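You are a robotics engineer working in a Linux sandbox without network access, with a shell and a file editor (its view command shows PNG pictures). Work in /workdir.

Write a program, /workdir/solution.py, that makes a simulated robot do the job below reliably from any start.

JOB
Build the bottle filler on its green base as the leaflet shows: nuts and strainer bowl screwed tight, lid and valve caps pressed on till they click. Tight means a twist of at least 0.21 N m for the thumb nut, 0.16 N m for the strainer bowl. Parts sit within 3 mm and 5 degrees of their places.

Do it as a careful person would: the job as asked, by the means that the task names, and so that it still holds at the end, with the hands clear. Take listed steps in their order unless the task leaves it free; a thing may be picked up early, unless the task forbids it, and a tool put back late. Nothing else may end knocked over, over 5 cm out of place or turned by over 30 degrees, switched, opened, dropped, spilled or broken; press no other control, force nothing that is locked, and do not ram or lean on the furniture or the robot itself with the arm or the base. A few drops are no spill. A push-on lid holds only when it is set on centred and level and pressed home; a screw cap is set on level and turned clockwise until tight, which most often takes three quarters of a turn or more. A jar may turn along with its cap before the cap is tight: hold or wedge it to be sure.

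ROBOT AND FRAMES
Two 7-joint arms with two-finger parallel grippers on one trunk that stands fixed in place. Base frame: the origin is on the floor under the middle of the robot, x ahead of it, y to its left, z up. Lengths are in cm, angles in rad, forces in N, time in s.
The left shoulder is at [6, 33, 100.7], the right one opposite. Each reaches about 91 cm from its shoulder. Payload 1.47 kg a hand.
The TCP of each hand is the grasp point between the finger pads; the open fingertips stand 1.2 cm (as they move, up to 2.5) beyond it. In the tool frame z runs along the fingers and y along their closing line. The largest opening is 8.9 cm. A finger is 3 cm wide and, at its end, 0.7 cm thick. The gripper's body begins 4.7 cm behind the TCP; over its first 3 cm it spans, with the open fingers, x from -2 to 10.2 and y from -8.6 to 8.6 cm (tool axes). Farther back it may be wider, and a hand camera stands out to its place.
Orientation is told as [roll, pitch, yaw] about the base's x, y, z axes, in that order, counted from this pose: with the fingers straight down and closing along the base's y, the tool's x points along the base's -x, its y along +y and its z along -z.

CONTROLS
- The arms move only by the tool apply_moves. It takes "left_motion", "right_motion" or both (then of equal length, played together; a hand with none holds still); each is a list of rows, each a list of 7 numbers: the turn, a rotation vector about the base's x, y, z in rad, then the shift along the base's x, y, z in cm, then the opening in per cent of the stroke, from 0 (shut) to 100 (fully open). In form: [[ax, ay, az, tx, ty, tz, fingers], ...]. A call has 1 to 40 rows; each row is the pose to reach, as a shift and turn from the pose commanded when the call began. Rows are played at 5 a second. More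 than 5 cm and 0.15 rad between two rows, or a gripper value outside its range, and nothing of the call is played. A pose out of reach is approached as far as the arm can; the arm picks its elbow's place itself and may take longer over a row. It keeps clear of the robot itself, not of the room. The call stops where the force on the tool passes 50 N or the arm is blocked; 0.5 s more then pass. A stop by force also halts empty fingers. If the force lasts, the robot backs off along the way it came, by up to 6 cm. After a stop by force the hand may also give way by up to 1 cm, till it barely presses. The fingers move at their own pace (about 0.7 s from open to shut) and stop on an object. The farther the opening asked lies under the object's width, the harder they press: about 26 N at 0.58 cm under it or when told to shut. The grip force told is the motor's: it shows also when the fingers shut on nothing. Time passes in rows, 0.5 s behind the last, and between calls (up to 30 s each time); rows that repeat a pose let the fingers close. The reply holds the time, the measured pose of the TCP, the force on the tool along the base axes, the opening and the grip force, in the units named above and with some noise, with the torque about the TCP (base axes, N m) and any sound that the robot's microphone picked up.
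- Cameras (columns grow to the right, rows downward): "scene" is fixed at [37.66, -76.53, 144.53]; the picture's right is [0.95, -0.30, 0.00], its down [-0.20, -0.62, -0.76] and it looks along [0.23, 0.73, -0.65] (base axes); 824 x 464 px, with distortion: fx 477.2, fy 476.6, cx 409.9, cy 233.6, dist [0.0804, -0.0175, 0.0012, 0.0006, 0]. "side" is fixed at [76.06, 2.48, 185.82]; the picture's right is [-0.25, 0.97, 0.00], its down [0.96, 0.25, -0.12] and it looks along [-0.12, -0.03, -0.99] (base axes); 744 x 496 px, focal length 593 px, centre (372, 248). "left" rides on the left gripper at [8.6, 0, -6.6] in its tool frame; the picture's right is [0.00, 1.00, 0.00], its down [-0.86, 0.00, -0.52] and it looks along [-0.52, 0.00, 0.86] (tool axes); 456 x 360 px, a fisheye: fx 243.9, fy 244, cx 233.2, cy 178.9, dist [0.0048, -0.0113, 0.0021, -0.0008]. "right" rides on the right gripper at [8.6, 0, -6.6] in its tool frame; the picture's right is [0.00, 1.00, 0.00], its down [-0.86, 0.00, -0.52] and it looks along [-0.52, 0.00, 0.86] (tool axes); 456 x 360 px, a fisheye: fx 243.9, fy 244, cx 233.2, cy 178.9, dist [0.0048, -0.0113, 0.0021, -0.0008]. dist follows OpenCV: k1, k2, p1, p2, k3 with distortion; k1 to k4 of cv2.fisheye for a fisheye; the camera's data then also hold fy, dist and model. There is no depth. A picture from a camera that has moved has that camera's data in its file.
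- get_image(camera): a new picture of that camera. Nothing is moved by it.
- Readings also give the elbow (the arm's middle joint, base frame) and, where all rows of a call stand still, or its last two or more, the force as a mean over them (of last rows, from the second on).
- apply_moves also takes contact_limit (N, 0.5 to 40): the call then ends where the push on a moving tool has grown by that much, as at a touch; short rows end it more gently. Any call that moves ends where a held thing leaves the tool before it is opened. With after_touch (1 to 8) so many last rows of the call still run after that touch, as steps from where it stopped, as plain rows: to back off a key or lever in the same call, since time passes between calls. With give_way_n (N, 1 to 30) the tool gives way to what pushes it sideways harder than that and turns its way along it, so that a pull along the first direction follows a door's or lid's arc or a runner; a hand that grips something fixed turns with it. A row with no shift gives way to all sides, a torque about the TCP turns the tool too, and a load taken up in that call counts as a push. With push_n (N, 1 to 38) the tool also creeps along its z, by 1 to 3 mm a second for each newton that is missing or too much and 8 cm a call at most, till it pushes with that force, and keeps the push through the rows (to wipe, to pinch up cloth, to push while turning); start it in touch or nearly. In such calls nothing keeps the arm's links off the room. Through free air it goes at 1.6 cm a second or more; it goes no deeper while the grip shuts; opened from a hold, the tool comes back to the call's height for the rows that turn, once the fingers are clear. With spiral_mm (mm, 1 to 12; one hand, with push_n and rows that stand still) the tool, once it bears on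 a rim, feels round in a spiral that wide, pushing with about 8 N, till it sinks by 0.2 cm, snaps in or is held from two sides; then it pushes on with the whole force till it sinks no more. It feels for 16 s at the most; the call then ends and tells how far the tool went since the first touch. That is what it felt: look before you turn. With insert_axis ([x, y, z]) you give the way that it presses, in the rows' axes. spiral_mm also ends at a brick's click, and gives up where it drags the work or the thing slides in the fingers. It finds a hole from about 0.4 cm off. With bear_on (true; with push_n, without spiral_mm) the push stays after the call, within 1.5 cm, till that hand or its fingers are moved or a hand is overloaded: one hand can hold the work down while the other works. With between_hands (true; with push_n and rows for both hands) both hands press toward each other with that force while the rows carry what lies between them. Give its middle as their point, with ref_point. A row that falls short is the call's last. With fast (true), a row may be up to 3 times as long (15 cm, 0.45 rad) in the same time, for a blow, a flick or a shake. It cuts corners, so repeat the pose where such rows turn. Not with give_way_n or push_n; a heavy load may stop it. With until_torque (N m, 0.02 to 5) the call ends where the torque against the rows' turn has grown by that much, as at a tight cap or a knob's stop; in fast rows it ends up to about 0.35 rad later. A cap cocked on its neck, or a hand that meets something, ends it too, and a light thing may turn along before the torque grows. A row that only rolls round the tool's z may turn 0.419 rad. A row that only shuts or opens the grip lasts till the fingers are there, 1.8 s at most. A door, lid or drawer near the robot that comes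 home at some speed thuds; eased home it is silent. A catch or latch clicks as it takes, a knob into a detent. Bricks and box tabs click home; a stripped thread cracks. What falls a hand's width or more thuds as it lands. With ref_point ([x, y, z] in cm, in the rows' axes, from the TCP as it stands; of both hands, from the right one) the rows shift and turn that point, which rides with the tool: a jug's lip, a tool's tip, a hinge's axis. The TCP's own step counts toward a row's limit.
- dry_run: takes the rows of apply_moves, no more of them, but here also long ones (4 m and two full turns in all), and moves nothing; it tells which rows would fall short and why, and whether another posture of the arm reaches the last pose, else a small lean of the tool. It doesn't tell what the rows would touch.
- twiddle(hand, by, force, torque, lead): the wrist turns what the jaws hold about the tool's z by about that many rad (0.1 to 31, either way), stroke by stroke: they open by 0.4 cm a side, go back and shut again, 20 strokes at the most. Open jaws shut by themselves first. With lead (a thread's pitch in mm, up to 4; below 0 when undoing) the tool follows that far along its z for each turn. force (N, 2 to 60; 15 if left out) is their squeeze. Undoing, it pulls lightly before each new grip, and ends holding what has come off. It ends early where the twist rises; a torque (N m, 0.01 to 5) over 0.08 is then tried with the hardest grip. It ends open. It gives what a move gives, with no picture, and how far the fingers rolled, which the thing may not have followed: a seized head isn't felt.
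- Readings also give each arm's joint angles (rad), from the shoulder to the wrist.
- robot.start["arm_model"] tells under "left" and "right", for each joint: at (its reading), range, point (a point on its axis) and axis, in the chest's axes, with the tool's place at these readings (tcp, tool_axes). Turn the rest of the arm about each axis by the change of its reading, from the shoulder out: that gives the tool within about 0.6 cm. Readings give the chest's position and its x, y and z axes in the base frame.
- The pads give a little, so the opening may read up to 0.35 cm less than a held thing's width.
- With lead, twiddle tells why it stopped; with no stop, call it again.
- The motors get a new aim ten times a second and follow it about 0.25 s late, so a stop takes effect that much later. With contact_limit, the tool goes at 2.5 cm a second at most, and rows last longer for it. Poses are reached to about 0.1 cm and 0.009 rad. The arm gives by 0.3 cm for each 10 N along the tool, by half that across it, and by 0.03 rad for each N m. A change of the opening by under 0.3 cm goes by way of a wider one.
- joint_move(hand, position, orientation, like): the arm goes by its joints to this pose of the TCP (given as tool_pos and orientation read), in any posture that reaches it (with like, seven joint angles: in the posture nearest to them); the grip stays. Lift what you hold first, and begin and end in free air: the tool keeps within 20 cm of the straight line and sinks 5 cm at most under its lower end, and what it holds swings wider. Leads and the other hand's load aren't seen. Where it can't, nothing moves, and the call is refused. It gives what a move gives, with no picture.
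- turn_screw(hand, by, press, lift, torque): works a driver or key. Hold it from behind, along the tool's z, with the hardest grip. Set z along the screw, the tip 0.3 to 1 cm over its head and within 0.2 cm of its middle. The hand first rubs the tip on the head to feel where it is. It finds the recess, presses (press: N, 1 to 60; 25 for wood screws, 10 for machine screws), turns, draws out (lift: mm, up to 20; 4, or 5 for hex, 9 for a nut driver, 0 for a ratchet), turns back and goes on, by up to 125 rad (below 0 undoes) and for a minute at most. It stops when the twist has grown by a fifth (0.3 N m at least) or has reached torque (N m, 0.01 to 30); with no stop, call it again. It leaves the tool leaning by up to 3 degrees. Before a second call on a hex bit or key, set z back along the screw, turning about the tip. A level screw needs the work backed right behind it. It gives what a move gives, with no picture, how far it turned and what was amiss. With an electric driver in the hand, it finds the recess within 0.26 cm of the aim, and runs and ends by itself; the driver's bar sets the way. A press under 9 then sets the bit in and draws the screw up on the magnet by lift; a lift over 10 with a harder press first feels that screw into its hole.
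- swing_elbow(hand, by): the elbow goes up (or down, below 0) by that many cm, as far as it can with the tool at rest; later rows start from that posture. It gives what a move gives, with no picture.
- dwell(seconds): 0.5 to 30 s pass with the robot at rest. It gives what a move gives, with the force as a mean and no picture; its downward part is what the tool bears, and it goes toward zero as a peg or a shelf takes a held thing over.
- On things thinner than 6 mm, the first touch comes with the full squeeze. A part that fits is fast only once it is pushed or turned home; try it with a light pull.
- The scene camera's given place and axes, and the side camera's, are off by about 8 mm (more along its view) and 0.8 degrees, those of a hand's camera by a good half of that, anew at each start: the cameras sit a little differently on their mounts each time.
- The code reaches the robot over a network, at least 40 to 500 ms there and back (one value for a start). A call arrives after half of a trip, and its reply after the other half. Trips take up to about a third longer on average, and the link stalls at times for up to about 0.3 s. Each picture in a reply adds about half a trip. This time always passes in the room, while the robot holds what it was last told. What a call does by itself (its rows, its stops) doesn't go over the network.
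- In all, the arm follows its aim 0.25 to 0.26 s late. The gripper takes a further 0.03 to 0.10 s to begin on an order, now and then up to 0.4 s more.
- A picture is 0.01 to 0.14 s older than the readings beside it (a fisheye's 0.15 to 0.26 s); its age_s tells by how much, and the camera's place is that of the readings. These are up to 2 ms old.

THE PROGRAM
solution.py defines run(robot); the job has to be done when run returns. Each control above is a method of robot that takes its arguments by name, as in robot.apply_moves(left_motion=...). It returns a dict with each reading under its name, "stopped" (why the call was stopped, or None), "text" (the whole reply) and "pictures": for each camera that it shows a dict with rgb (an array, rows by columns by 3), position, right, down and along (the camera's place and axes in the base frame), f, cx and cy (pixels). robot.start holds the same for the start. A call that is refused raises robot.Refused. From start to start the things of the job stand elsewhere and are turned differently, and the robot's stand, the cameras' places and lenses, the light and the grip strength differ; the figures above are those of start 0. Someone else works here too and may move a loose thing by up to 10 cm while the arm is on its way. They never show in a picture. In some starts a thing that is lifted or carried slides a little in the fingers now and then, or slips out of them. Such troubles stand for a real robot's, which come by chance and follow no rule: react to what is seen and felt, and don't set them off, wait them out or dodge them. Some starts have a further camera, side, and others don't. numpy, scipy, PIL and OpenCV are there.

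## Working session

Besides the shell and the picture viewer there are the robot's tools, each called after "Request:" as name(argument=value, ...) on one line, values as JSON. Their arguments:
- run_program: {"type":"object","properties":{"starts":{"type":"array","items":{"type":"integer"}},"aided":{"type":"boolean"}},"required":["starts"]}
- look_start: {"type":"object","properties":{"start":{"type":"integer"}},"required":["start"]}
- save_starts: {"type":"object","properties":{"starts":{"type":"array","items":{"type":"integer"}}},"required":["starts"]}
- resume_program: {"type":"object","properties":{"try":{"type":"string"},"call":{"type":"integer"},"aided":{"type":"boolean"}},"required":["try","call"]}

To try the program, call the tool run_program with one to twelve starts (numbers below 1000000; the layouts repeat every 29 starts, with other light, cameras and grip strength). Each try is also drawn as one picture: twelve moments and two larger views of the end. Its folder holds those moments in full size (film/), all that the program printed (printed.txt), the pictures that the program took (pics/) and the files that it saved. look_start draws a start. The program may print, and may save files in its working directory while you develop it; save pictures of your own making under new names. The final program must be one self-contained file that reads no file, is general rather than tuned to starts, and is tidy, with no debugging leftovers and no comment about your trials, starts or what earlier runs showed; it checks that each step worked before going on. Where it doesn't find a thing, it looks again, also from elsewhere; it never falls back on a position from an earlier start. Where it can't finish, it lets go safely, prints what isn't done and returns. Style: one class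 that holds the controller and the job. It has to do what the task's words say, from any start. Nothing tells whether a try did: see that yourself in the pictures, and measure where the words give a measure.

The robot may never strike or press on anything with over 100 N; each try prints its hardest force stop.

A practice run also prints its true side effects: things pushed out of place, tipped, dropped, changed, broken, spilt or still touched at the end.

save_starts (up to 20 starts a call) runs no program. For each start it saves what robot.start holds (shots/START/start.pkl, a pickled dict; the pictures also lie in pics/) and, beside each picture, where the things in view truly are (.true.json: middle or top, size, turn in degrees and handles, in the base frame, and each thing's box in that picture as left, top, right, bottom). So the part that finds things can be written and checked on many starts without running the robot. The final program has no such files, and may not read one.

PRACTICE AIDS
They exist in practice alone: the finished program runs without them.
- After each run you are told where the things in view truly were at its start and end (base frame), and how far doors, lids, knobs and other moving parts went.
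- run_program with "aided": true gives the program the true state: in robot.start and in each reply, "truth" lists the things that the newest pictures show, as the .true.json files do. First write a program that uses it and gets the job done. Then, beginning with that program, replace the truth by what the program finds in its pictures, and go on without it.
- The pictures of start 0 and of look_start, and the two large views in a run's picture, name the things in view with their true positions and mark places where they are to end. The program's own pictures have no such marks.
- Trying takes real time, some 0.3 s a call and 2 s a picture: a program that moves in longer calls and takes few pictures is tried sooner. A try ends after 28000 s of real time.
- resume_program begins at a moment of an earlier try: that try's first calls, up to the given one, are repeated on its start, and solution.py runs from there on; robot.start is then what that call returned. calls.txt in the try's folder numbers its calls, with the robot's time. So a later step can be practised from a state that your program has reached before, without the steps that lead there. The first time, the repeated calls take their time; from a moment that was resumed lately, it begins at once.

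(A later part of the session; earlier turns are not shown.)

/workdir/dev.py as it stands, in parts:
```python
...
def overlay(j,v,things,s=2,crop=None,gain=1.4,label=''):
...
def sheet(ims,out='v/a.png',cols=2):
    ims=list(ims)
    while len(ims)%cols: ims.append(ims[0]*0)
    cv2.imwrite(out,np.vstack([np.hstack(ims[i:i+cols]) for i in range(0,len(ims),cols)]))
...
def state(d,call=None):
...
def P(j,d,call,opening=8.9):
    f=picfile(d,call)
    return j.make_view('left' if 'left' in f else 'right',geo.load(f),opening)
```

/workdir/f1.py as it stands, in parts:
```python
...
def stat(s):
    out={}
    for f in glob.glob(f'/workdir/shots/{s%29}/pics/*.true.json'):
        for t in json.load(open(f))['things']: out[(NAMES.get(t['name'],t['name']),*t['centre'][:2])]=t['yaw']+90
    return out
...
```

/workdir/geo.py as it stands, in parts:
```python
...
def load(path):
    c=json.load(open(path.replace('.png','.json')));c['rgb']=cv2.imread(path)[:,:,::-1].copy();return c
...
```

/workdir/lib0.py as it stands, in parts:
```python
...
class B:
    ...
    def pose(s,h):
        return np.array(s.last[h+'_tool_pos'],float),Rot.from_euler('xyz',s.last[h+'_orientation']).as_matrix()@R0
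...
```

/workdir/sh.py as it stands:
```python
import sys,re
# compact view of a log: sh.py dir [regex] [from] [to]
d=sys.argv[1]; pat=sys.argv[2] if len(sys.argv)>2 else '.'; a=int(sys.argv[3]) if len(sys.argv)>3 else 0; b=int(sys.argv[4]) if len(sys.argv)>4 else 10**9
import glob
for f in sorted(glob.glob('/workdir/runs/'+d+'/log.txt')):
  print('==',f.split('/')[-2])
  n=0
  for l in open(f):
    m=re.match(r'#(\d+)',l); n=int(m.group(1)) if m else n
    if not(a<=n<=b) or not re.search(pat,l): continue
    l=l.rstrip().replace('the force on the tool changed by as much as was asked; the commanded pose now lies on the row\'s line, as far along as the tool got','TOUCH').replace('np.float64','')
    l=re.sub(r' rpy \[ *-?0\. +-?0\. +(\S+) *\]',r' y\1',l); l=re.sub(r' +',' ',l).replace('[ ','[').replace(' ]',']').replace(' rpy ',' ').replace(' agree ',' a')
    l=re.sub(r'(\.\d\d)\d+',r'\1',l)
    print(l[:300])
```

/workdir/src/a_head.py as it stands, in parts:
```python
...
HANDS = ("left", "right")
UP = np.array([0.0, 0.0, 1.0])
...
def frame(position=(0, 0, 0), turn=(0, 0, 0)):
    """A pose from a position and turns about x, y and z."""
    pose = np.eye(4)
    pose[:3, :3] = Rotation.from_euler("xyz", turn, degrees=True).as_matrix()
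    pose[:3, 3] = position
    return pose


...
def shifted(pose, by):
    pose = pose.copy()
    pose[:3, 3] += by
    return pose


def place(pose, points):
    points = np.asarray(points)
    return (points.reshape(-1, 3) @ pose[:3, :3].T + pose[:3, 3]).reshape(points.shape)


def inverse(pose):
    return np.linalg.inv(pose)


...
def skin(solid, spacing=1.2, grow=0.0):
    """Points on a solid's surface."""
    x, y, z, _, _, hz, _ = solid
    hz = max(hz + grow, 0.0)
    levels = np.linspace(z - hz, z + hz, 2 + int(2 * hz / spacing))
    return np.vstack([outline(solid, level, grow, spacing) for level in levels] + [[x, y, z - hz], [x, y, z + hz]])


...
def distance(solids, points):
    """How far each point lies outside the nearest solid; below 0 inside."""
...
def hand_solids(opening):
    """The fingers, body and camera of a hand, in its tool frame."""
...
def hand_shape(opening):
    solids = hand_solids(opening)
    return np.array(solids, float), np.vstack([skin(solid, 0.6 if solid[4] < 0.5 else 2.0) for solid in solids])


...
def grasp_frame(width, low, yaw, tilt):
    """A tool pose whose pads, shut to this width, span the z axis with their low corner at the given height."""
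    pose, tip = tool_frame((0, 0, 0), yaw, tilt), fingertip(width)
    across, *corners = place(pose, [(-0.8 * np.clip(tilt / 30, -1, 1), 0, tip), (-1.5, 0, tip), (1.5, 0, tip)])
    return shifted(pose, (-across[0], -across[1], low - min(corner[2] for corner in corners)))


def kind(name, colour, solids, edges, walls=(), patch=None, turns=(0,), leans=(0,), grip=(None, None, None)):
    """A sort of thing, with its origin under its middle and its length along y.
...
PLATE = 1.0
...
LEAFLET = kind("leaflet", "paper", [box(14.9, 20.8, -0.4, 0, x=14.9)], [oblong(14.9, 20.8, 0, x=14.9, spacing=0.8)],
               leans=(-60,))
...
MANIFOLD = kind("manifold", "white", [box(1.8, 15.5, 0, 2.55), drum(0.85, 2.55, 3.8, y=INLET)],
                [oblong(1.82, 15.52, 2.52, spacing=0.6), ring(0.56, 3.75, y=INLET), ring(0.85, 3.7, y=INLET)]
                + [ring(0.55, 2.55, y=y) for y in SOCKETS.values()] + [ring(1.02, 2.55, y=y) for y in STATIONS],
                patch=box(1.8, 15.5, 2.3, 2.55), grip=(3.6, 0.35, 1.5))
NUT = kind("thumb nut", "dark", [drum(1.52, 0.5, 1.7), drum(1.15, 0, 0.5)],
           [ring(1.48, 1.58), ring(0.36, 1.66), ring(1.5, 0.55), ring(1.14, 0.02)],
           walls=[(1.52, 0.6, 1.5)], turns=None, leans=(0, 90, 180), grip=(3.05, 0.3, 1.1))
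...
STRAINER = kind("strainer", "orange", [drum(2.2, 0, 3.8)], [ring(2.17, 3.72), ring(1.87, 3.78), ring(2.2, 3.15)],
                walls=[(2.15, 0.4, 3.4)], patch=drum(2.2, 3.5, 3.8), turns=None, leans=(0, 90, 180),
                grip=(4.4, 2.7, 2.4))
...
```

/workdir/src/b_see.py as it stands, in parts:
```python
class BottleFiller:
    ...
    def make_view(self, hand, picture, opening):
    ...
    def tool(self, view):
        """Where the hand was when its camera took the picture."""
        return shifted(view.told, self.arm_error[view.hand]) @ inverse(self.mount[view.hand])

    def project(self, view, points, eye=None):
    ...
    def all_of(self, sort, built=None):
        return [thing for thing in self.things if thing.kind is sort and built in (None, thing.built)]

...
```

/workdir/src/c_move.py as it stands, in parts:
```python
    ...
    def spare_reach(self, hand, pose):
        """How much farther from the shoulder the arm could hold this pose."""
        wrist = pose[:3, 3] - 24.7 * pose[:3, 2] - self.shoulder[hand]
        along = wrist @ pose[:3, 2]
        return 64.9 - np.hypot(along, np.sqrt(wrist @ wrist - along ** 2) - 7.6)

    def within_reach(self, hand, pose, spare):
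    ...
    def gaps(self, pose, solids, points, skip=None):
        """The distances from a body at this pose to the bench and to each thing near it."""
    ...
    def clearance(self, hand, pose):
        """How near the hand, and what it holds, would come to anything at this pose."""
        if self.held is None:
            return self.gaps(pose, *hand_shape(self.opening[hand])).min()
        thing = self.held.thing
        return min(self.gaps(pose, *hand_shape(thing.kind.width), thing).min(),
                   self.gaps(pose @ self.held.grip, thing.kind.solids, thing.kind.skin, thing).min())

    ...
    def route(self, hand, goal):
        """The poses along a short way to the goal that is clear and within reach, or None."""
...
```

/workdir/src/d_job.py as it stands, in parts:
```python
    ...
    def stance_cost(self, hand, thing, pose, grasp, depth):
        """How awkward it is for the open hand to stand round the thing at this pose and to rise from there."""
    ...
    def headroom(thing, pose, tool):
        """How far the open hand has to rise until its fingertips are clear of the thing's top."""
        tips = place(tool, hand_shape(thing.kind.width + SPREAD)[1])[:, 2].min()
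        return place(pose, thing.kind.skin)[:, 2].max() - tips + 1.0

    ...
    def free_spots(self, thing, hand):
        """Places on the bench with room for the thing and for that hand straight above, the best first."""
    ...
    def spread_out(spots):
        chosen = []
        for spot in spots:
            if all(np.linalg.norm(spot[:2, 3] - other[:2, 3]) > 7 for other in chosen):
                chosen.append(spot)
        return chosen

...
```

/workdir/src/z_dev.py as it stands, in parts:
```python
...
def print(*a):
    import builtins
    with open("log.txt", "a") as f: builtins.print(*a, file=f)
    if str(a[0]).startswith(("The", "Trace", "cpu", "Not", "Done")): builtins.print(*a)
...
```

```bash
cd /workdir; python3 sh.py '015_start7' . 228 345 | cut -c1-290; python3 sh.py '015_start0' . 188 345; python3 sh.py '015_start10' . 145 345
```

```text
== 015_start7
#229 461s placed column [69.45 -12.48 74.98] y-0. {T[0.05 0.08 0.02] y0 t0} [69.43 -12.47 74.98] y-0. [[69.38 -12.46 74.98] y0.1 a0.79 n 108] [[69.61 -12.37 74.63] [0.4 -1.7 -0.] a0.89 n 109]
#229 461s plan left manifold [58.44 2.78 73.98] y3.2 {T[0.06 0.02 0.02] y3 t0} [0. 0.33 3.14] ytr [90. 20. 0.] 0.00 7.46
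#234 473s confirm manifold [58.44 2.78 73.98] y3.2 {T[0.06 0.02 0.02] y3 t0} [[58.4 2.79 73.98] y3.2 a0.78 n 229] 0.95
#234 473s pick left manifold [58.4 2.79 73.98] y3.2 {T[0.1 0.01 0.02] y3 t0} [58.4 3.12 81.48] ytr [93.2 20. -0.1]
#239 481s gripped 3.58 manifold [58.28 2.78 73.98] [0. 0.3 3.4] {T[0.01 0.02 0.02] y3 t0} [[58.27 2.71 73.98] [0. 0.3 3.4] a0.62 n 132] [[58.27 2.75 74.1] [0.6 0.3 3.4] a0.68 n 132]
#243 489s held manifold [69.56 1. 92.8] [0.2 0.1 -0.1] {T[0.04 0.1 -0.] y0 t0} 3.58 [0. -0.11 -0. 0. -0.01 0.] [[69.51 1.09 92.79] [0.3 0.1 -0.2] a0.91 n 110]
#243 489s support column [69.5 14.51 74.98] y-0. {T[-0. -0.01 0.02] y-90 t0} [[69.5 14.51 74.98] y-0. a0.00 n 0]
#243 489s support column [69.42 -12.47 74.98] y-0. {T[0.08 0.07 0.02] y0 t0} [[69.42 -12.47 74.98] y-0. a0.00 n 0]
#246 > stopped in row 4 (left hand): TOUCH
#246 498s down manifold [69.43 0.9 87.97] [-0. 0.1 -0.1] {T[0.17 0.2 4.83] y0 t0} [-0. 0.11 0.03 -0.03 -0.11 -0.] [0.7, -0.1, -2.7]
#247 498s held manifold [69.43 0.9 87.97] [-0. 0.1 -0.1] {T[-0.03 0.1 0.03] y0 t0} 3.58 [0. -0.06 0. 0. -0.01 -0.] [[69.38 1. 87.96] [0.1 0.1 -0.2] a0.93 n 110]
#251 503s placed manifold [69.43 0.9 87.98] y-0.2 {T[-0.03 0.1 0.02] y0 t0} [69.46 1.02 87.98] y-0.2 [[69.35 0.95 87.98] y-0.2 a0.75 n 223] [[69.36 0.95 88.1] [0.7 -0. -0.2] a0.82 n 224]
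#251 503s plan left thumb nut [65.58 25.52 73.98] y0. {T[-0.08 -0.02 -0.03] y18 t0} [0. 0. 2.76] ytr [180. 0. 0.] 0.00 8.04
#255 512s confirm thumb nut [65.58 25.52 73.98] y0. {T[-0.08 -0.02 -0.03] y18 t0} [[65.44 25.52 73.98] y0. a0.76 n 94] 1.00
#255 512s pick left thumb nut [65.44 25.52 73.98] y0. {T[0.06 -0.02 -0.03] y18 t0} [65.58 25.5 79.7] ytr [180. -0. -0.]
#260 520s gripped 2.97 thumb nut [65.44 25.58 73.98] [0.1 0. -0.] {T[0.06 0.03 0.07] y18 t1} [[65.41 25.52 73.98] [0.1 0. -0.] a0.68 n 71] [[65.47 25.57 73.98] [0.1 -2.8 -0.] a0.79 n 68]
#264 528s held thumb nut [69.54 14.64 92.81] [0.1 -0. -0.] {T[-0.04 -0.04 0.04] y18 t1} 2.97 [0. -0.36 0. -0.08 -0. 0.06] [[69.29 14.62 92.76] [0.1 0.4 -0.] a0.91 n 64]
#264 528s support column [69.5 14.51 74.98] y-0. {T[-0. -0.01 0.02] y-90 t0} [[69.46 14.51 74.98] y-0. a0.74 n 38]
#266 > stopped in row 10 (left hand): TOUCH
#266 533s down thumb nut [69.6 14.49 91.3] [-0. -0.2 -0.] {T[-0.09 0.11 1.55] y18 t1} [-0. -0.15 0.01 0.1 -0.01 0.77] [0.0, -0.7, 0.0]
#267 533s held thumb nut [69.6 14.49 91.3] [-0. -0.2 -0.] {T[-0.09 0.01 0.05] y17 t0} 2.97 [0. -0.26 0. -0.07 -0.01 0.07] [[69.35 14.48 91.26] [0. 0.2 -0.] a0.86 n 64]
#268 > fingers rolled: 12.00 | strokes: 5
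#268 575s twiddle [69.56 14.55 93.88] ytr [31.8 -0.4 0.2] [0.02, 0.01, -0.02] [0.4, 0.1, -0.5] 4.49
#270 > fingers rolled: 12.00 | strokes: 5
#270 627s twiddle [69.51 14.45 93.69] ytr [63.8 -0.4 -0.1] [0.01, 0.04, 0.02] [-0.5, 0.0, 0.7] 4.49
#272 > fingers rolled: 12.00 | strokes: 5
#272 677s twiddle [69.5 14.53 93.43] ytr [96.8 -0.2 -1.] [0.02, 0.0, 0.03] [0.1, 0.7, 0.0] 4.54
#277 682s placed thumb nut [69.6 14.49 90.53] y-0. {T[-0.1 0.01 0.12] y114 t0} [69.5 14.51 90.53] y-0. [[69.42 14.57 90.53] y-0. a0.77 n 94] [[69.42 14.58 90.53] [0.3 0. -0.] a0.78 n 94]
#277 682s plan right thumb nut [62.54 -47.06 73.98] y0. {T[-0.04 -0.04 -0.03] y-5 t0} [0. 0. 2.76] ytr [180. 0. 0.] 0.00 8.09
#282 692s confirm thumb nut [62.54 -47.06 73.98] y0. {T[-9.94 -0.44 -0.03] y-21 t0} [[63.26 -47.24 73.98] y0. a0.11 n 91] 0.00
#282 692s missed thumb nut [62.54 -47.06 73.98] y0. {T[-9.94 -0.44 -0.03] y-21 t0} 0.00
#282 692s pick right thumb nut [62.54 -47.06 73.98] y0. {T[-9.94 -0.44 -0.03] y-21 t0} [62.54 -47.01 79.78] ytr [179.9 -0. 0.]
#291 708s confirm thumb nut [62.54 -47.06 73.98] y0. {T[-9.94 -0.44 -0.03] y-21 t0} [[62.83 -47.39 73.98] y0. a0.16 n 282] 0.00
#291 708s found thumb nut [52.57 -47.52 73.98] y0. {T[0.03 0.02 -0.03] y-21 t0}
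#291 708s plan right thumb nut [52.57 -47.52 73.98] y0. {T[0.03 0.02 -0.03] y-21 t0} [0. 0. 2.76] ytr [180. 0. 0.] 0.00 8.09
#294 717s confirm thumb nut [52.57 -47.52 73.98] y0. {T[0.03 0.02 -0.03] y-21 t0} [[52.65 -47.54 73.98] y0. a0.80 n 94] 1.00
#294 717s pick right thumb nut [52.65 -47.54 73.98] y0. {T[-0.05 0.04 -0.03] y-21 t0} [52.57 -47.53 79.76] ytr [180. -0. 0.]
#299 724s gripped 3.04 thumb nut [52.65 -47.48 73.98] [-0.1 0. 0.] {T[-0.05 -0.02 0.07] y-21 t0} [[52.61 -47.51 73.98] [-0.1 0. 0.] a0.69 n 71] [[52.68 -47.5 74.03] [-0.1 -2.7 0.] a0.85 n 71]
#303 733s held thumb nut [69.31 -12.45 92.78] [0.1 0. 0.] {T[-0.01 0.05 -0.03] y-21 t0} 3.04 [0. 0.01 -0. -0.01 0. 0.02] [[69.24 -12.38 92.73] [0.1 0. -0.] a0.90 n 70]
#303 733s support column [69.42 -12.47 74.98] y-0. {T[0.08 -0.03 0.02] y0 t0} [[69.33 -12.46 74.98] y-0. a0.84 n 43]
#305 > stopped in row 10 (right hand): TOUCH
#305 738s down thumb nut [69.52 -12.47 91.31] [0.1 -0.1 0.] {T[-0.22 0.07 1.44] y-21 t0} [0.11 -0.09 0.06 0.11 0. 0.78] [0.5, -0.4, 0.6]
#306 738s held thumb nut [69.52 -12.47 91.31] [0.1 -0.1 0.] {T[-0.02 0.07 0.04] y-21 t0} 3.04 [0. -0.13 -0. -0.03 -0. 0.02] [[69.41 -12.43 91.28] [0.1 0.1 -0.] a0.91 n 70]
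#307 > fingers rolled: 12.00 | strokes: 5
#307 780s twiddle [69.49 -12.46 93.93] ytr [32.3 -0.5 -0.1] [-0.02, -0.02, 0.02] [0.2, -0.4, -0.9] 4.54
#309 > fingers rolled: 12.00 | strokes: 5
#309 831s twiddle [69.44 -12.5 93.68] ytr [64.3 0.4 -0.8] [0.01, 0.0, -0.03] [0.2, -0.2, 0.7] 4.54
#311 > fingers rolled: 12.00 | strokes: 5
#311 880s twiddle [69.29 -12.39 93.5] ytr [96.6 1.1 -0.] [-0.04, -0.03, -0.02] [-0.3, -0.3, 0.8] 4.54
#316 886s placed thumb nut [69.52 -12.47 90.53] y-0. {T[-0.02 -0.03 0.12] y82 t0} [69.42 -12.47 90.53] y-0. [[69.45 -12.47 90.53] y-0. a0.80 n 93] [[69.43 -12.5 90.57] [0.3 0.4 -0.] a0.82 n 93]
#316 886s plan left strainer bowl [55.32 -18.16 73.98] y0. [0. 0. 4.63] ytr [130. 0. 0.] 0.00 10.32
#321 897s confirm strainer bowl [55.32 -18.16 73.98] y0. [[55.24 -18.12 73.98] y0. a0.66 n 218] 1.00
#321 897s pick left strainer bowl [55.24 -18.12 73.98] y0. [55.27 -18.19 82.86] ytr [130. -0. -0.]
#326 906s gripped 5.07 strainer bowl [55.16 -18.19 73.98] y-0.2 [[55.16 -18.21 73.98] y-0.2 a0.70 n 177] [[55.24 -18.27 74.08] [0.1 0.1 -0.2] a0.81 n 178]
#330 915s held strainer bowl [69.4 8.54 92.57] y-0.2 5.07 [0. 0.03 0. -0.01 0. 0.02] [[69.25 8.59 92.54] y-0.2 a0.96 n 160]
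#330 915s support manifold [69.39 0.93 87.98] y-0.2 {T[0.01 0.07 0.02] y0 t0} [[69.33 0.97 87.98] y-0.2 a0.88 n 118]
#332 > stopped in row 9 (left hand): TOUCH
#332 920s down strainer bowl [69.48 8.59 91.13] y-0.2 [-0.03 -0.03 0.01 0.06 0.06 0.61] [0.5, 1.4, 0.4]
#333 920s held strainer bowl [69.48 8.59 91.13] y-0.2 5.07 [-0. -0.02 -0. -0.02 0. 0.02] [[69.31 8.66 91.13] y-0.2 a0.94 n 160]
#334 > fingers rolled: 12.00 | strokes: 6
#334 970s twiddle [69.36 8.58 95.58] ytr [162.8 -1. -0.7] [-0.01, 0.0, 0.01] [0.3, 0.1, -1.0] 6.47
#336 > fingers rolled: 6.61 | strokes: 5 | stopped: the twist at the wrist rose to the torque asked for
#336 1008s twiddle [69.71 8.66 95.67] ytr [190.4 -0.4 -0.9] [0.01, 0.01, -0.01] [-0.1, 0.3, 0.3] 6.50
#341 1013s placed strainer bowl [69.48 8.59 90.53] y-0.2 [69.41 8.53 90.53] y-0.2 [[69.35 8.67 90.53] y-0.2 a0.70 n 223] [[69.48 8.68 90.67] [-0.1 -1.6 -0.2] a0.80 n 224]
#341 1013s plan left strainer [56.59 -25.56 73.98] y0. {T[0.01 -0.04 0.02] y0 t0} [-0.26 0.15 5.42] ytr [150. 20. 0.] 30.00 6.99
#341 1013s plan left strainer [56.59 -25.56 73.98] y0. {T[0.01 -0.04 0.02] y0 t0} [-0.26 0.15 5.42] ytr [150. 20. 0.] 30.00 6.99
#341 1013s plan left strainer [56.59 -25.56 73.98] y0. {T[0.01 -0.04 0.02] y0 t0} [-0.26 0.15 5.42] ytr [150. 20. 0.] 30.00 6.99
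#341 1013s plan left strainer [56.59 -25.56 73.98] y0. {T[0.01 -0.04 0.02] y0 t0} [-0.26 0.15 5.42] ytr [150. 20. 0.] 30.00 6.99
#341 1013s plan left strainer [56.59 -25.56 73.98] y0. {T[0.01 -0.04 0.02] y0 t0} [-0.26 0.15 5.42] ytr [150. 20. 0.] 30.00 6.99
#341 1013s plan left strainer [56.59 -25.56 73.98] y0. {T[0.01 -0.04 0.02] y0 t0} [-0.26 0.15 5.42] ytr [150. 20. 0.] 30.00 6.99
Trace ~~^^^^^^^^^^^^^^^^^^^^^^^^^^^^^
 File "<string>", line 1, in <module>
 File "solution.py", line 1239, in work
 self.build()
 ~~~~~~~~~~^^
 File "solution.py", line 1232, in build
 step()
 ~~~~^^
 File "solution.py", line 1193, in add
 self.install(sort, new_seat(support.pose @ frame((0, offset, z)), depth, [support], **options), finish)
 ~~~~~~~~~~~~^^^^^^^^^^^^^^^^^^^^^^^^^^^^^^^^^^^^^^^^^^^^^^^^^^^^^^^^^^^^^^^^^^^^^^^^^^^^^^^^^^^^^^^^^^^
 File "solution.py", line 1162, in install
 raise RuntimeError("can't fit the " + sort.name)
RuntimeError: can't fit the strainer
cpu 90.95 sim 1012.9 calls 341
== 015_start0
#191 330s placed thumb nut [65.59 -49.61 73.96] y0. {T[0.01 0.01 -0.01] y-16 t0} [65.5 -49.5 73.96] y0. [[65.57 -49.62 73.96] y0. a0.83 n 82] [[65.58 -49.63 73.96] [-0.4 -0.1 0.] a0.83 n 83]
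#191 330s plan right column [72.91 -27.49 74.56] y0.2 {T[0.09 -0.21 0.04] y0 t0} [-0. -0.77 13.5] ytr [270. 35. 0.] -90.00 8.69
#194 336s confirm column [72.91 -27.49 74.56] y0.2 {T[0.09 -0.21 0.04] y0 t0} [[72.97 -27.62 74.56] y2.2 a0.82 n 114] 1.00
#194 336s pick right column [72.97 -27.62 74.56] y2.2 {T[0.03 -0.08 0.04] y0 t0} [72.92 -28.31 95.37] ytr [270.1 35. -0.1]
#199 343s gripped 2.53 column [72.86 -27.62 74.56] [-0. 0.2 2.1] {T[0.11 0.02 0.04] y2 t0} [[72.95 -27.66 74.56] [-0. 0.2 2.2] a0.83 n 86] [[72.93 -27.59 74.42] [0.5 0.2 2.1] a0.76 n 80]
Trace py", line 1232, in build
 step()
 ~~~~^^
 File "solution.py", line 1193, in add
 self.install(sort, new_seat(support.pose @ frame((0, offset, z)), depth, [support], **options), finish)
 ~~~~~~~~~~~~^^^^^^^^^^^^^^^^^^^^^^^^^^^^^^^^^^^^^^^^^^^^^^^^^^^^^^^^^^^^^^^^^^^^^^^^^^^^^^^^^^^^^^^^^^^
 File "solution.py", line 1159, in install
 elif self.carry_out(plan, finish):
 ~~~~~~~~~~~~~~^^^^^^^^^^^^^^
 File "solution.py", line 1125, in carry_out
 raise RuntimeError("can't set the " + plan.thing.kind.name + " in its place")
RuntimeError: can't set the column in its place
cpu 52.53 sim 344.9 calls 200
== 015_start10
#145 > stopped in row 19 (left hand): TOUCH
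#145 288s down bottle [69.48 2.83 75.77] [0.1 0.2 -39.9] {T[0.01 0.09 3.13] y-48 t0} [0.17 0.1 0.08 -0.05 -0.05 0.] [-0.4, 0.1, 0.4]
#146 288s held bottle [69.48 2.83 75.77] [0.1 0.2 -39.9] {T[0.01 -0.01 0.03] y-48 t0} 2.91 [-0. 0.01 0. -0.02 0. 0.02] [[69.37 2.73 75.75] [0.2 0. -39.9] a0.69 n 95]
#150 293s placed bottle [69.48 2.83 75.77] y0. {T[0.02 -0.03 0.03] y-48 t0} [69.53 2.87 75.77] y0. [[69.49 2.75 75.77] y0. a0.72 n 111] [[69.5 2.72 76.06] [1.1 0.3 0.] a0.79 n 113]
Trace t recent call last):
 File "solution.py", line 1321, in run
 exec(code, {**globals(), "j": j})
 ~~~~^^^^^^^^^^^^^^^^^^^^^^^^^^^^^
 File "<string>", line 1, in <module>
 File "solution.py", line 1239, in work
 self.build()
 ~~~~~~~~~~^^
 File "solution.py", line 1232, in build
 step()
 ~~~~^^
 File "solution.py", line 1198, in fetch_nuts
 self.set_aside(nut, hand)
 ~~~~~~~~~~~~~~^^^^^^^^^^^
 File "solution.py", line 1140, in set_aside
 raise RuntimeError("can't bring the " + thing.kind.name + " within reach")
RuntimeError: can't bring the thumb nut within reach
cpu 54.19 sim 293.4 calls 150
```

```bash
cd /workdir; export OMP_NUM_THREADS=1 OPENBLAS_NUM_THREADS=1; cat > w5.py <<'E'
from dev import *
import dev; S=dev._show
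j=state('runs/015_start0',200)
print(S(j.aim['right']), j.spare_reach('right',j.aim['right']), j.clearance('right',j.aim['right']))
seat=j.base.pose@frame((0,13.5,PLATE)); goal=shifted(seat@frame(turn=(0,0,-90)),UP*4)@inverse(j.held.grip)
print(S(goal), j.spare_reach('right',goal), j.clearance('right',goal))
print(j.route('right',goal) is not None)
for t in j.things: print(S(t))
j=state('runs/015_start7',341); h='left'
print(S(j.aim[h]), j.spare_reach(h,j.aim[h]), j.clearance(h,j.aim[h]), j.opening)
t=j.all_of(STRAINER)[0]; g=t.pose@grasp_frame(4.4,2.7,150,20); a=UP*max(3,j.headroom(t,t.pose,g)); goal=j.within_reach(h,shifted(g,a),.5)
print(S(goal), j.spare_reach(h,goal), j.clearance(h,goal), j.route(h,goal) is not None, S(j.aim['right']))
j=state('runs/015_start10',150)
for t in j.all_of(NUT)+j.all_of(LEAFLET)+j.all_of(MANIFOLD): print(S(t))
t=max(j.all_of(NUT),key=lambda t:t.pose[1,3])
for tilt in range(0,51,5):
    print(tilt,[ (h,np.round(min(j.stance_cost(h,t,t.pose,grasp_frame(3.05,.3,y,tilt),0) for y in range(0,360,10)),1)) for h in HANDS])
print([p[:2,3] for p in j.spread_out(j.free_spots(t,'left'))])
E
python3 w5.py
```

```text
[ 73.   -28.37  92.77] ytr [272.2  35.   -0. ] 2.8994617419519386 0.9602426539685691
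[68.71 14.58 92.48] ytr [180.   34.9   0. ] 3.142848129017736 0.7999999999999998
False
base [69.42  1.08 73.96] rpy [ 0.  0. -0.]
leaflet [85.4  26.44 74.56] rpy [ -0.  -60.    6.4]
rack [ 72.95 -37.29  73.96] rpy [0.  0.  0.2]
column [ 72.97 -27.61  79.29] rpy [0.  0.1 2.2]
column [ 72.89 -22.29  74.56] rpy [0.  0.  0.2]
spout [ 72.96 -42.09  74.96] rpy [0.  0.  0.2]
spout [ 72.95 -37.29  74.96] rpy [0.  0.  0.2]
spout [ 72.93 -32.49  74.96] rpy [0.  0.  0.2]
drip pan [69.43 -2.39 74.96] rpy [ 0.  0. -0.]
bottle nest [69.49 -2.3  75.36] rpy [ 0.  0. -0.]
manifold [56.43  1.2  73.96] rpy [0.  0.  2.6]
strainer bowl [ 54.67 -20.04  73.96] rpy [0. 0. 0.]
lid [ 57.37 -40.73  73.96] rpy [0. 0. 0.]
strainer [ 56.24 -32.43  73.96] rpy [0. 0. 0.]
bottle [69.52 -2.31 75.76] rpy [ 0.  0. -0.]
bottle [69.42  3.23 75.76] rpy [ 0.  0. -0.]
bottle [69.5  -7.86 75.76] rpy [ 0.  0. -0.]
thumb nut [ 65.58 -49.61  73.96] rpy [0. 0. 0.]
thumb nut [65.5  25.59 73.96] rpy [0. 0. 0.]
valve cap [ 64.54 -40.63  73.96] rpy [0. 0. 0.]
valve cap [ 64.33 -33.35  73.96] rpy [0. 0. 0.]
valve cap [ 62.71 -25.92  73.96] rpy [0. 0. 0.]
[69.69  8.69 97.25] ytr [190.4  -0.1  -1. ] 0.4320623349472186 0.31261727540958717 {'left': 5.9, 'right': 4.55}
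[ 56.33 -25.41  82.39] ytr [150.  20.   0.] 2.8801971723616617 2.303689278788039 False [ 45.97 -39.55 100.98] ytr [180.   0.  -0.]
thumb nut [80.76 -1.11 73.97] rpy [0. 0. 0.]
thumb nut [83.03 12.96 73.97] rpy [0. 0. 0.]
leaflet [79.57 36.93 74.57] rpy [  0.  -60.    3.4]
manifold [58.92 -2.86 73.97] rpy [ 0.   0.  13.1]
0 [('left', np.float64(inf)), ('right', np.float64(inf))]
5 [('left', np.float64(inf)), ('right', np.float64(inf))]
10 [('left', np.float64(inf)), ('right', np.float64(inf))]
15 [('left', np.float64(inf)), ('right', np.float64(inf))]
20 [('left', np.float64(inf)), ('right', np.float64(inf))]
25 [('left', np.float64(inf)), ('right', np.float64(inf))]
30 [('left', np.float64(inf)), ('right', np.float64(inf))]
35 [('left', np.float64(inf)), ('right', np.float64(inf))]
40 [('left', np.float64(inf)), ('right', np.float64(inf))]
45 [('left', np.float64(inf)), ('right', np.float64(inf))]
50 [('left', np.float64(inf)), ('right', np.float64(inf))]
[array([65.5, 25.5]), array([65.5, 33. ]), array([56.5, 20.5]), array([56.5, 28. ]), array([65.5, 40.5]), array([56.5, 35.5]), array([56.5, 43. ]), array([ 56.5, -39.5]), array([ 56.5, -52. ])]
```

```bash
cd /workdir; export OMP_NUM_THREADS=1 OPENBLAS_NUM_THREADS=1; cat > w6.py <<'E'
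from dev import *
d='runs/015_start10'; j=state(d,51)
fs=[f for f in sorted(glob.glob(d+'/pics/*.png')) if '/000_' not in f]
ims=[]
for f in (fs[1],fs[2]):
    v=j.make_view('left',geo.load(f),8.9); ims.append(overlay(j,v,[t for t in j.things if t.kind in (LEAFLET,NUT)],s=1.5,gain=1.2))
sheet(ims)
from f1 import stat
for s in range(29):
    print(s,[k[1:] for k in stat(s) if k[0]=='thumb nut'])
E
python3 w6.py
```

```text
0 [(80.9, -1.6), (78.2, 5.4)]
1 [(79.9, 10.6), (79.1, -0.4)]
2 [(82.4, 15.1), (83.1, -1.6)]
3 [(78.5, 13.5), (85.0, 1.0)]
4 [(79.7, 15.0), (79.1, -9.7)]
5 [(85.2, 6.9), (78.8, -3.5)]
6 [(79.7, 17.5), (78.5, 2.3)]
7 [(81.4, 15.2), (83.5, -3.3)]
8 [(82.8, 9.2), (78.0, 1.0)]
9 [(78.8, 16.2), (85.3, 0.2)]
10 [(83.0, 13.0), (80.7, -1.1)]
11 [(78.4, 12.1), (83.0, 1.5)]
12 [(87.3, 7.3), (78.8, 4.6)]
13 [(78.6, 10.9), (83.1, -2.7)]
14 [(82.8, -1.5), (80.4, 9.4)]
15 [(79.0, 16.3), (80.1, -3.0)]
16 [(86.5, 8.7), (82.2, -0.9)]
17 [(81.1, 14.3), (80.5, -0.4)]
18 [(80.1, 10.8), (81.1, 4.4)]
19 [(77.0, 18.2), (80.9, 10.5)]
20 [(85.3, 1.8), (79.3, 1.2)]
21 [(80.1, 14.5), (78.2, -0.1)]
22 [(77.8, 17.7), (77.8, 9.1)]
23 [(82.7, 10.1), (80.6, -5.8)]
24 [(80.5, 16.9), (83.3, 0.0)]
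25 [(77.9, 10.6), (81.7, 1.7)]
26 [(81.6, 14.5), (84.7, -2.8)]
27 [(78.3, 17.4), (82.6, -1.6)]
28 [(79.2, 11.0), (81.3, -1.5)]
```

View /workdir/v/a.png

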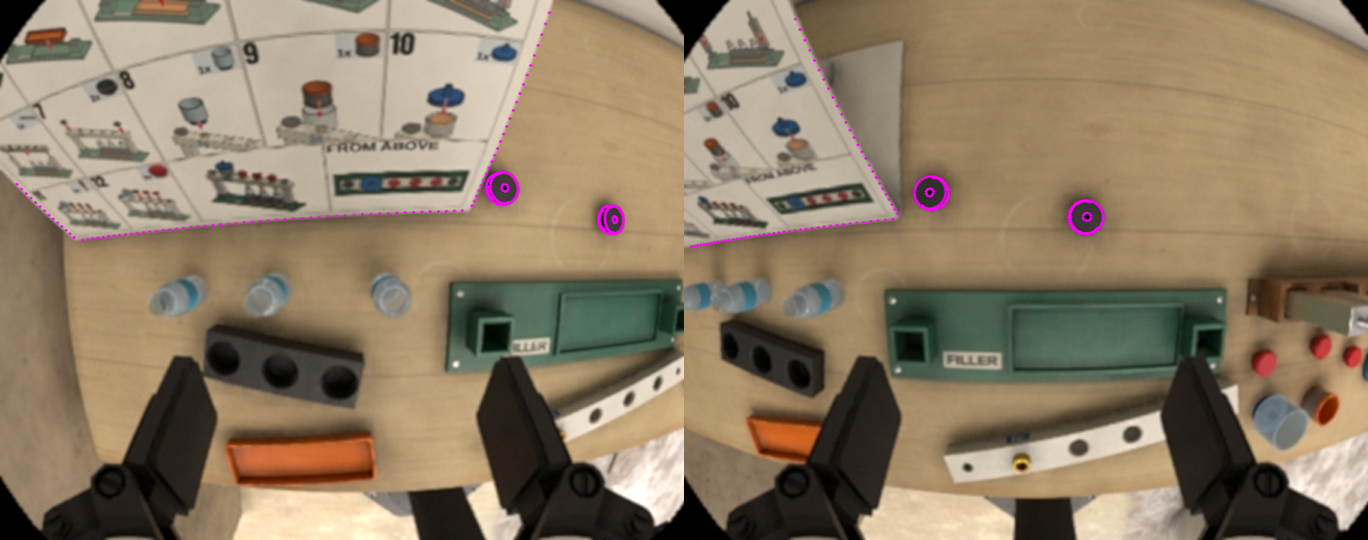

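```bash
cd /workdir; export OMP_NUM_THREADS=1 OPENBLAS_NUM_THREADS=1; cat > w7.py <<'E'
from dev import *
import dev; S=dev._show
j=state('runs/015_start10',150)
t=max(j.all_of(NUT),key=lambda t:t.pose[1,3])
for roll in (0,-10,10,-20,20):
  res=[]
  for h in HANDS:
    for tilt in range(0,66,5):
      for yaw in range(90,280,10):
        g=t.pose@grasp_frame(3.05,.3+abs(np.sin(np.radians(roll)))*1.5,yaw,tilt)
        c=frame((*t.pose[:2,3],75.2)); g=c@frame(turn=(0,0,yaw))@frame(turn=(roll,0,0))@frame(turn=(0,0,-yaw))@inverse(c)@g
        sp=min(j.spare_reach(h,g),j.spare_reach(h,shifted(g,UP)))
        if sp<.3: continue
        gp=[np.sort(j.gaps(shifted(g,UP*u),*hand_shape(3.05+1.2),t)[1:])[0] for u in (0,1,2,3)]
        res.append((min(gp),h,yaw,tilt,sp,gp))
  for r in sorted(res,key=lambda r:-r[0])[:4]: print(roll,r[1:4],round(r[4],1),np.array(r[5]))
E
python3 w7.py
```

```text
0 ('left', 200, 50) 6.3 [0.09 0.3  0.18 0.35]
0 ('left', 220, 45) 1.3 [0.09 0.11 0.53 0.95]
0 ('left', 210, 45) 3.7 [0.24 0.06 0.1  0.56]
0 ('left', 210, 50) 4.3 [0.   0.13 0.32 0.78]
-10 ('left', 200, 45) 3.7 [0.34 0.48 0.43 0.58]
-10 ('left', 210, 45) 1.3 [0.44 0.34 0.47 0.89]
-10 ('left', 210, 40) 0.3 [0.48 0.25 0.28 0.68]
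-10 ('left', 190, 50) 6.6 [0.23 0.31 0.54 0.68]
10 ('left', 230, 45) 1.5 [0.09 0.49 0.87 1.3 ]
10 ('left', 220, 45) 3.9 [0.04 0.06 0.46 0.89]
10 ('left', 210, 45) 5.8 [0.02 0.06 0.04 0.47]
10 ('left', 230, 40) 1.5 [-0.03  0.27  0.67  1.08]
-20 ('left', 90, 0) 1.2 [1.12 1.33 1.66 1.87]
-20 ('left', 110, 5) 1.2 [0.92 0.94 0.91 0.97]
-20 ('left', 100, 0) 0.7 [0.91 1.3  1.55 1.54]
-20 ('left', 200, 40) 0.3 [0.77 0.79 0.79 0.88]
20 ('left', 260, 5) 1.3 [1.13 1.18 1.35 1.6 ]
20 ('left', 270, 5) 0.7 [1.12 1.43 1.74 1.87]
20 ('left', 260, 10) 1.0 [1.01 1.12 1.32 1.63]
20 ('left', 260, 15) 0.6 [0.92 1.08 1.33 1.7 ]
```

```bash
cd /workdir; export OMP_NUM_THREADS=1 OPENBLAS_NUM_THREADS=1; cat > w7.py <<'E'
from dev import *
import dev; S=dev._show
j=state('runs/015_start10',150)
t=max(j.all_of(NUT),key=lambda t:t.pose[1,3]); L=j.all_of(LEAFLET)[0]
for yaw,tilt in ((200,50),(210,45),(200,40),(190,45),(200,60)):
    g=t.pose@grasp_frame(3.05,.3,yaw,tilt)
    print(yaw,tilt,round(j.spare_reach('left',g),1),np.array([distance(L.kind.solids,place(inverse(L.pose)@g,skin(s,.2))).min() for s in hand_solids(4.55)]))
d='runs/015_start7'; j=state(d,255); v=P(j,d,255,4.55)
im=cv2.resize(np.clip(v.lens['rgb'][:,:,::-1]*2.,0,255).astype(np.uint8),None,fx=2,fy=2)
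for s in hand_solids(4.55)[:5]:
    x,y,z,hx,hy,hz,_=s
    for a in (-1,1):
        pts=np.array([(x+hx,y+b*hy,z+c*hz) for b,c in((1,1),(1,-1),(-1,-1),(-1,1),(1,1))])*(a,1,1)
        for p,q in zip(pts,pts[1:]):
            u=j.project(v,place(j.tool(v),np.linspace(p,q,20)))*2
            cv2.polylines(im,[u.astype(np.int32)],False,(0,255,0) if a>0 else (255,0,255),1)
cv2.imwrite('v/a.png',im[300:])
E
python3 w7.py
```

```text
200 50 6.3 [ 0.21  0.12  2.86  3.63  5.13  5.44  6.17  6.2   8.04  9.8   5.54  9.65 15.46 10.36  5.54]
210 45 3.7 [ 0.1   0.43  3.04  3.89  5.46  5.22  6.    6.04  7.88  9.6   5.47  9.38 14.89 10.83  4.5 ]
200 40 4.7 [ 0.2  -0.18  2.23  3.1   4.58  5.41  6.14  5.87  7.72  9.42  4.52  8.32 13.71 10.13  3.07]
190 45 6.9 [ 0.28 -0.2   2.07  2.85  4.17  5.56  6.24  5.98  7.8   9.54  4.59  8.59 14.31  9.75  4.11]
200 60 7.2 [ 0.22  0.48  3.37  4.02  5.47  5.44  6.22  6.53  8.32 10.13  6.37 10.65 16.66 10.31  7.82]
```

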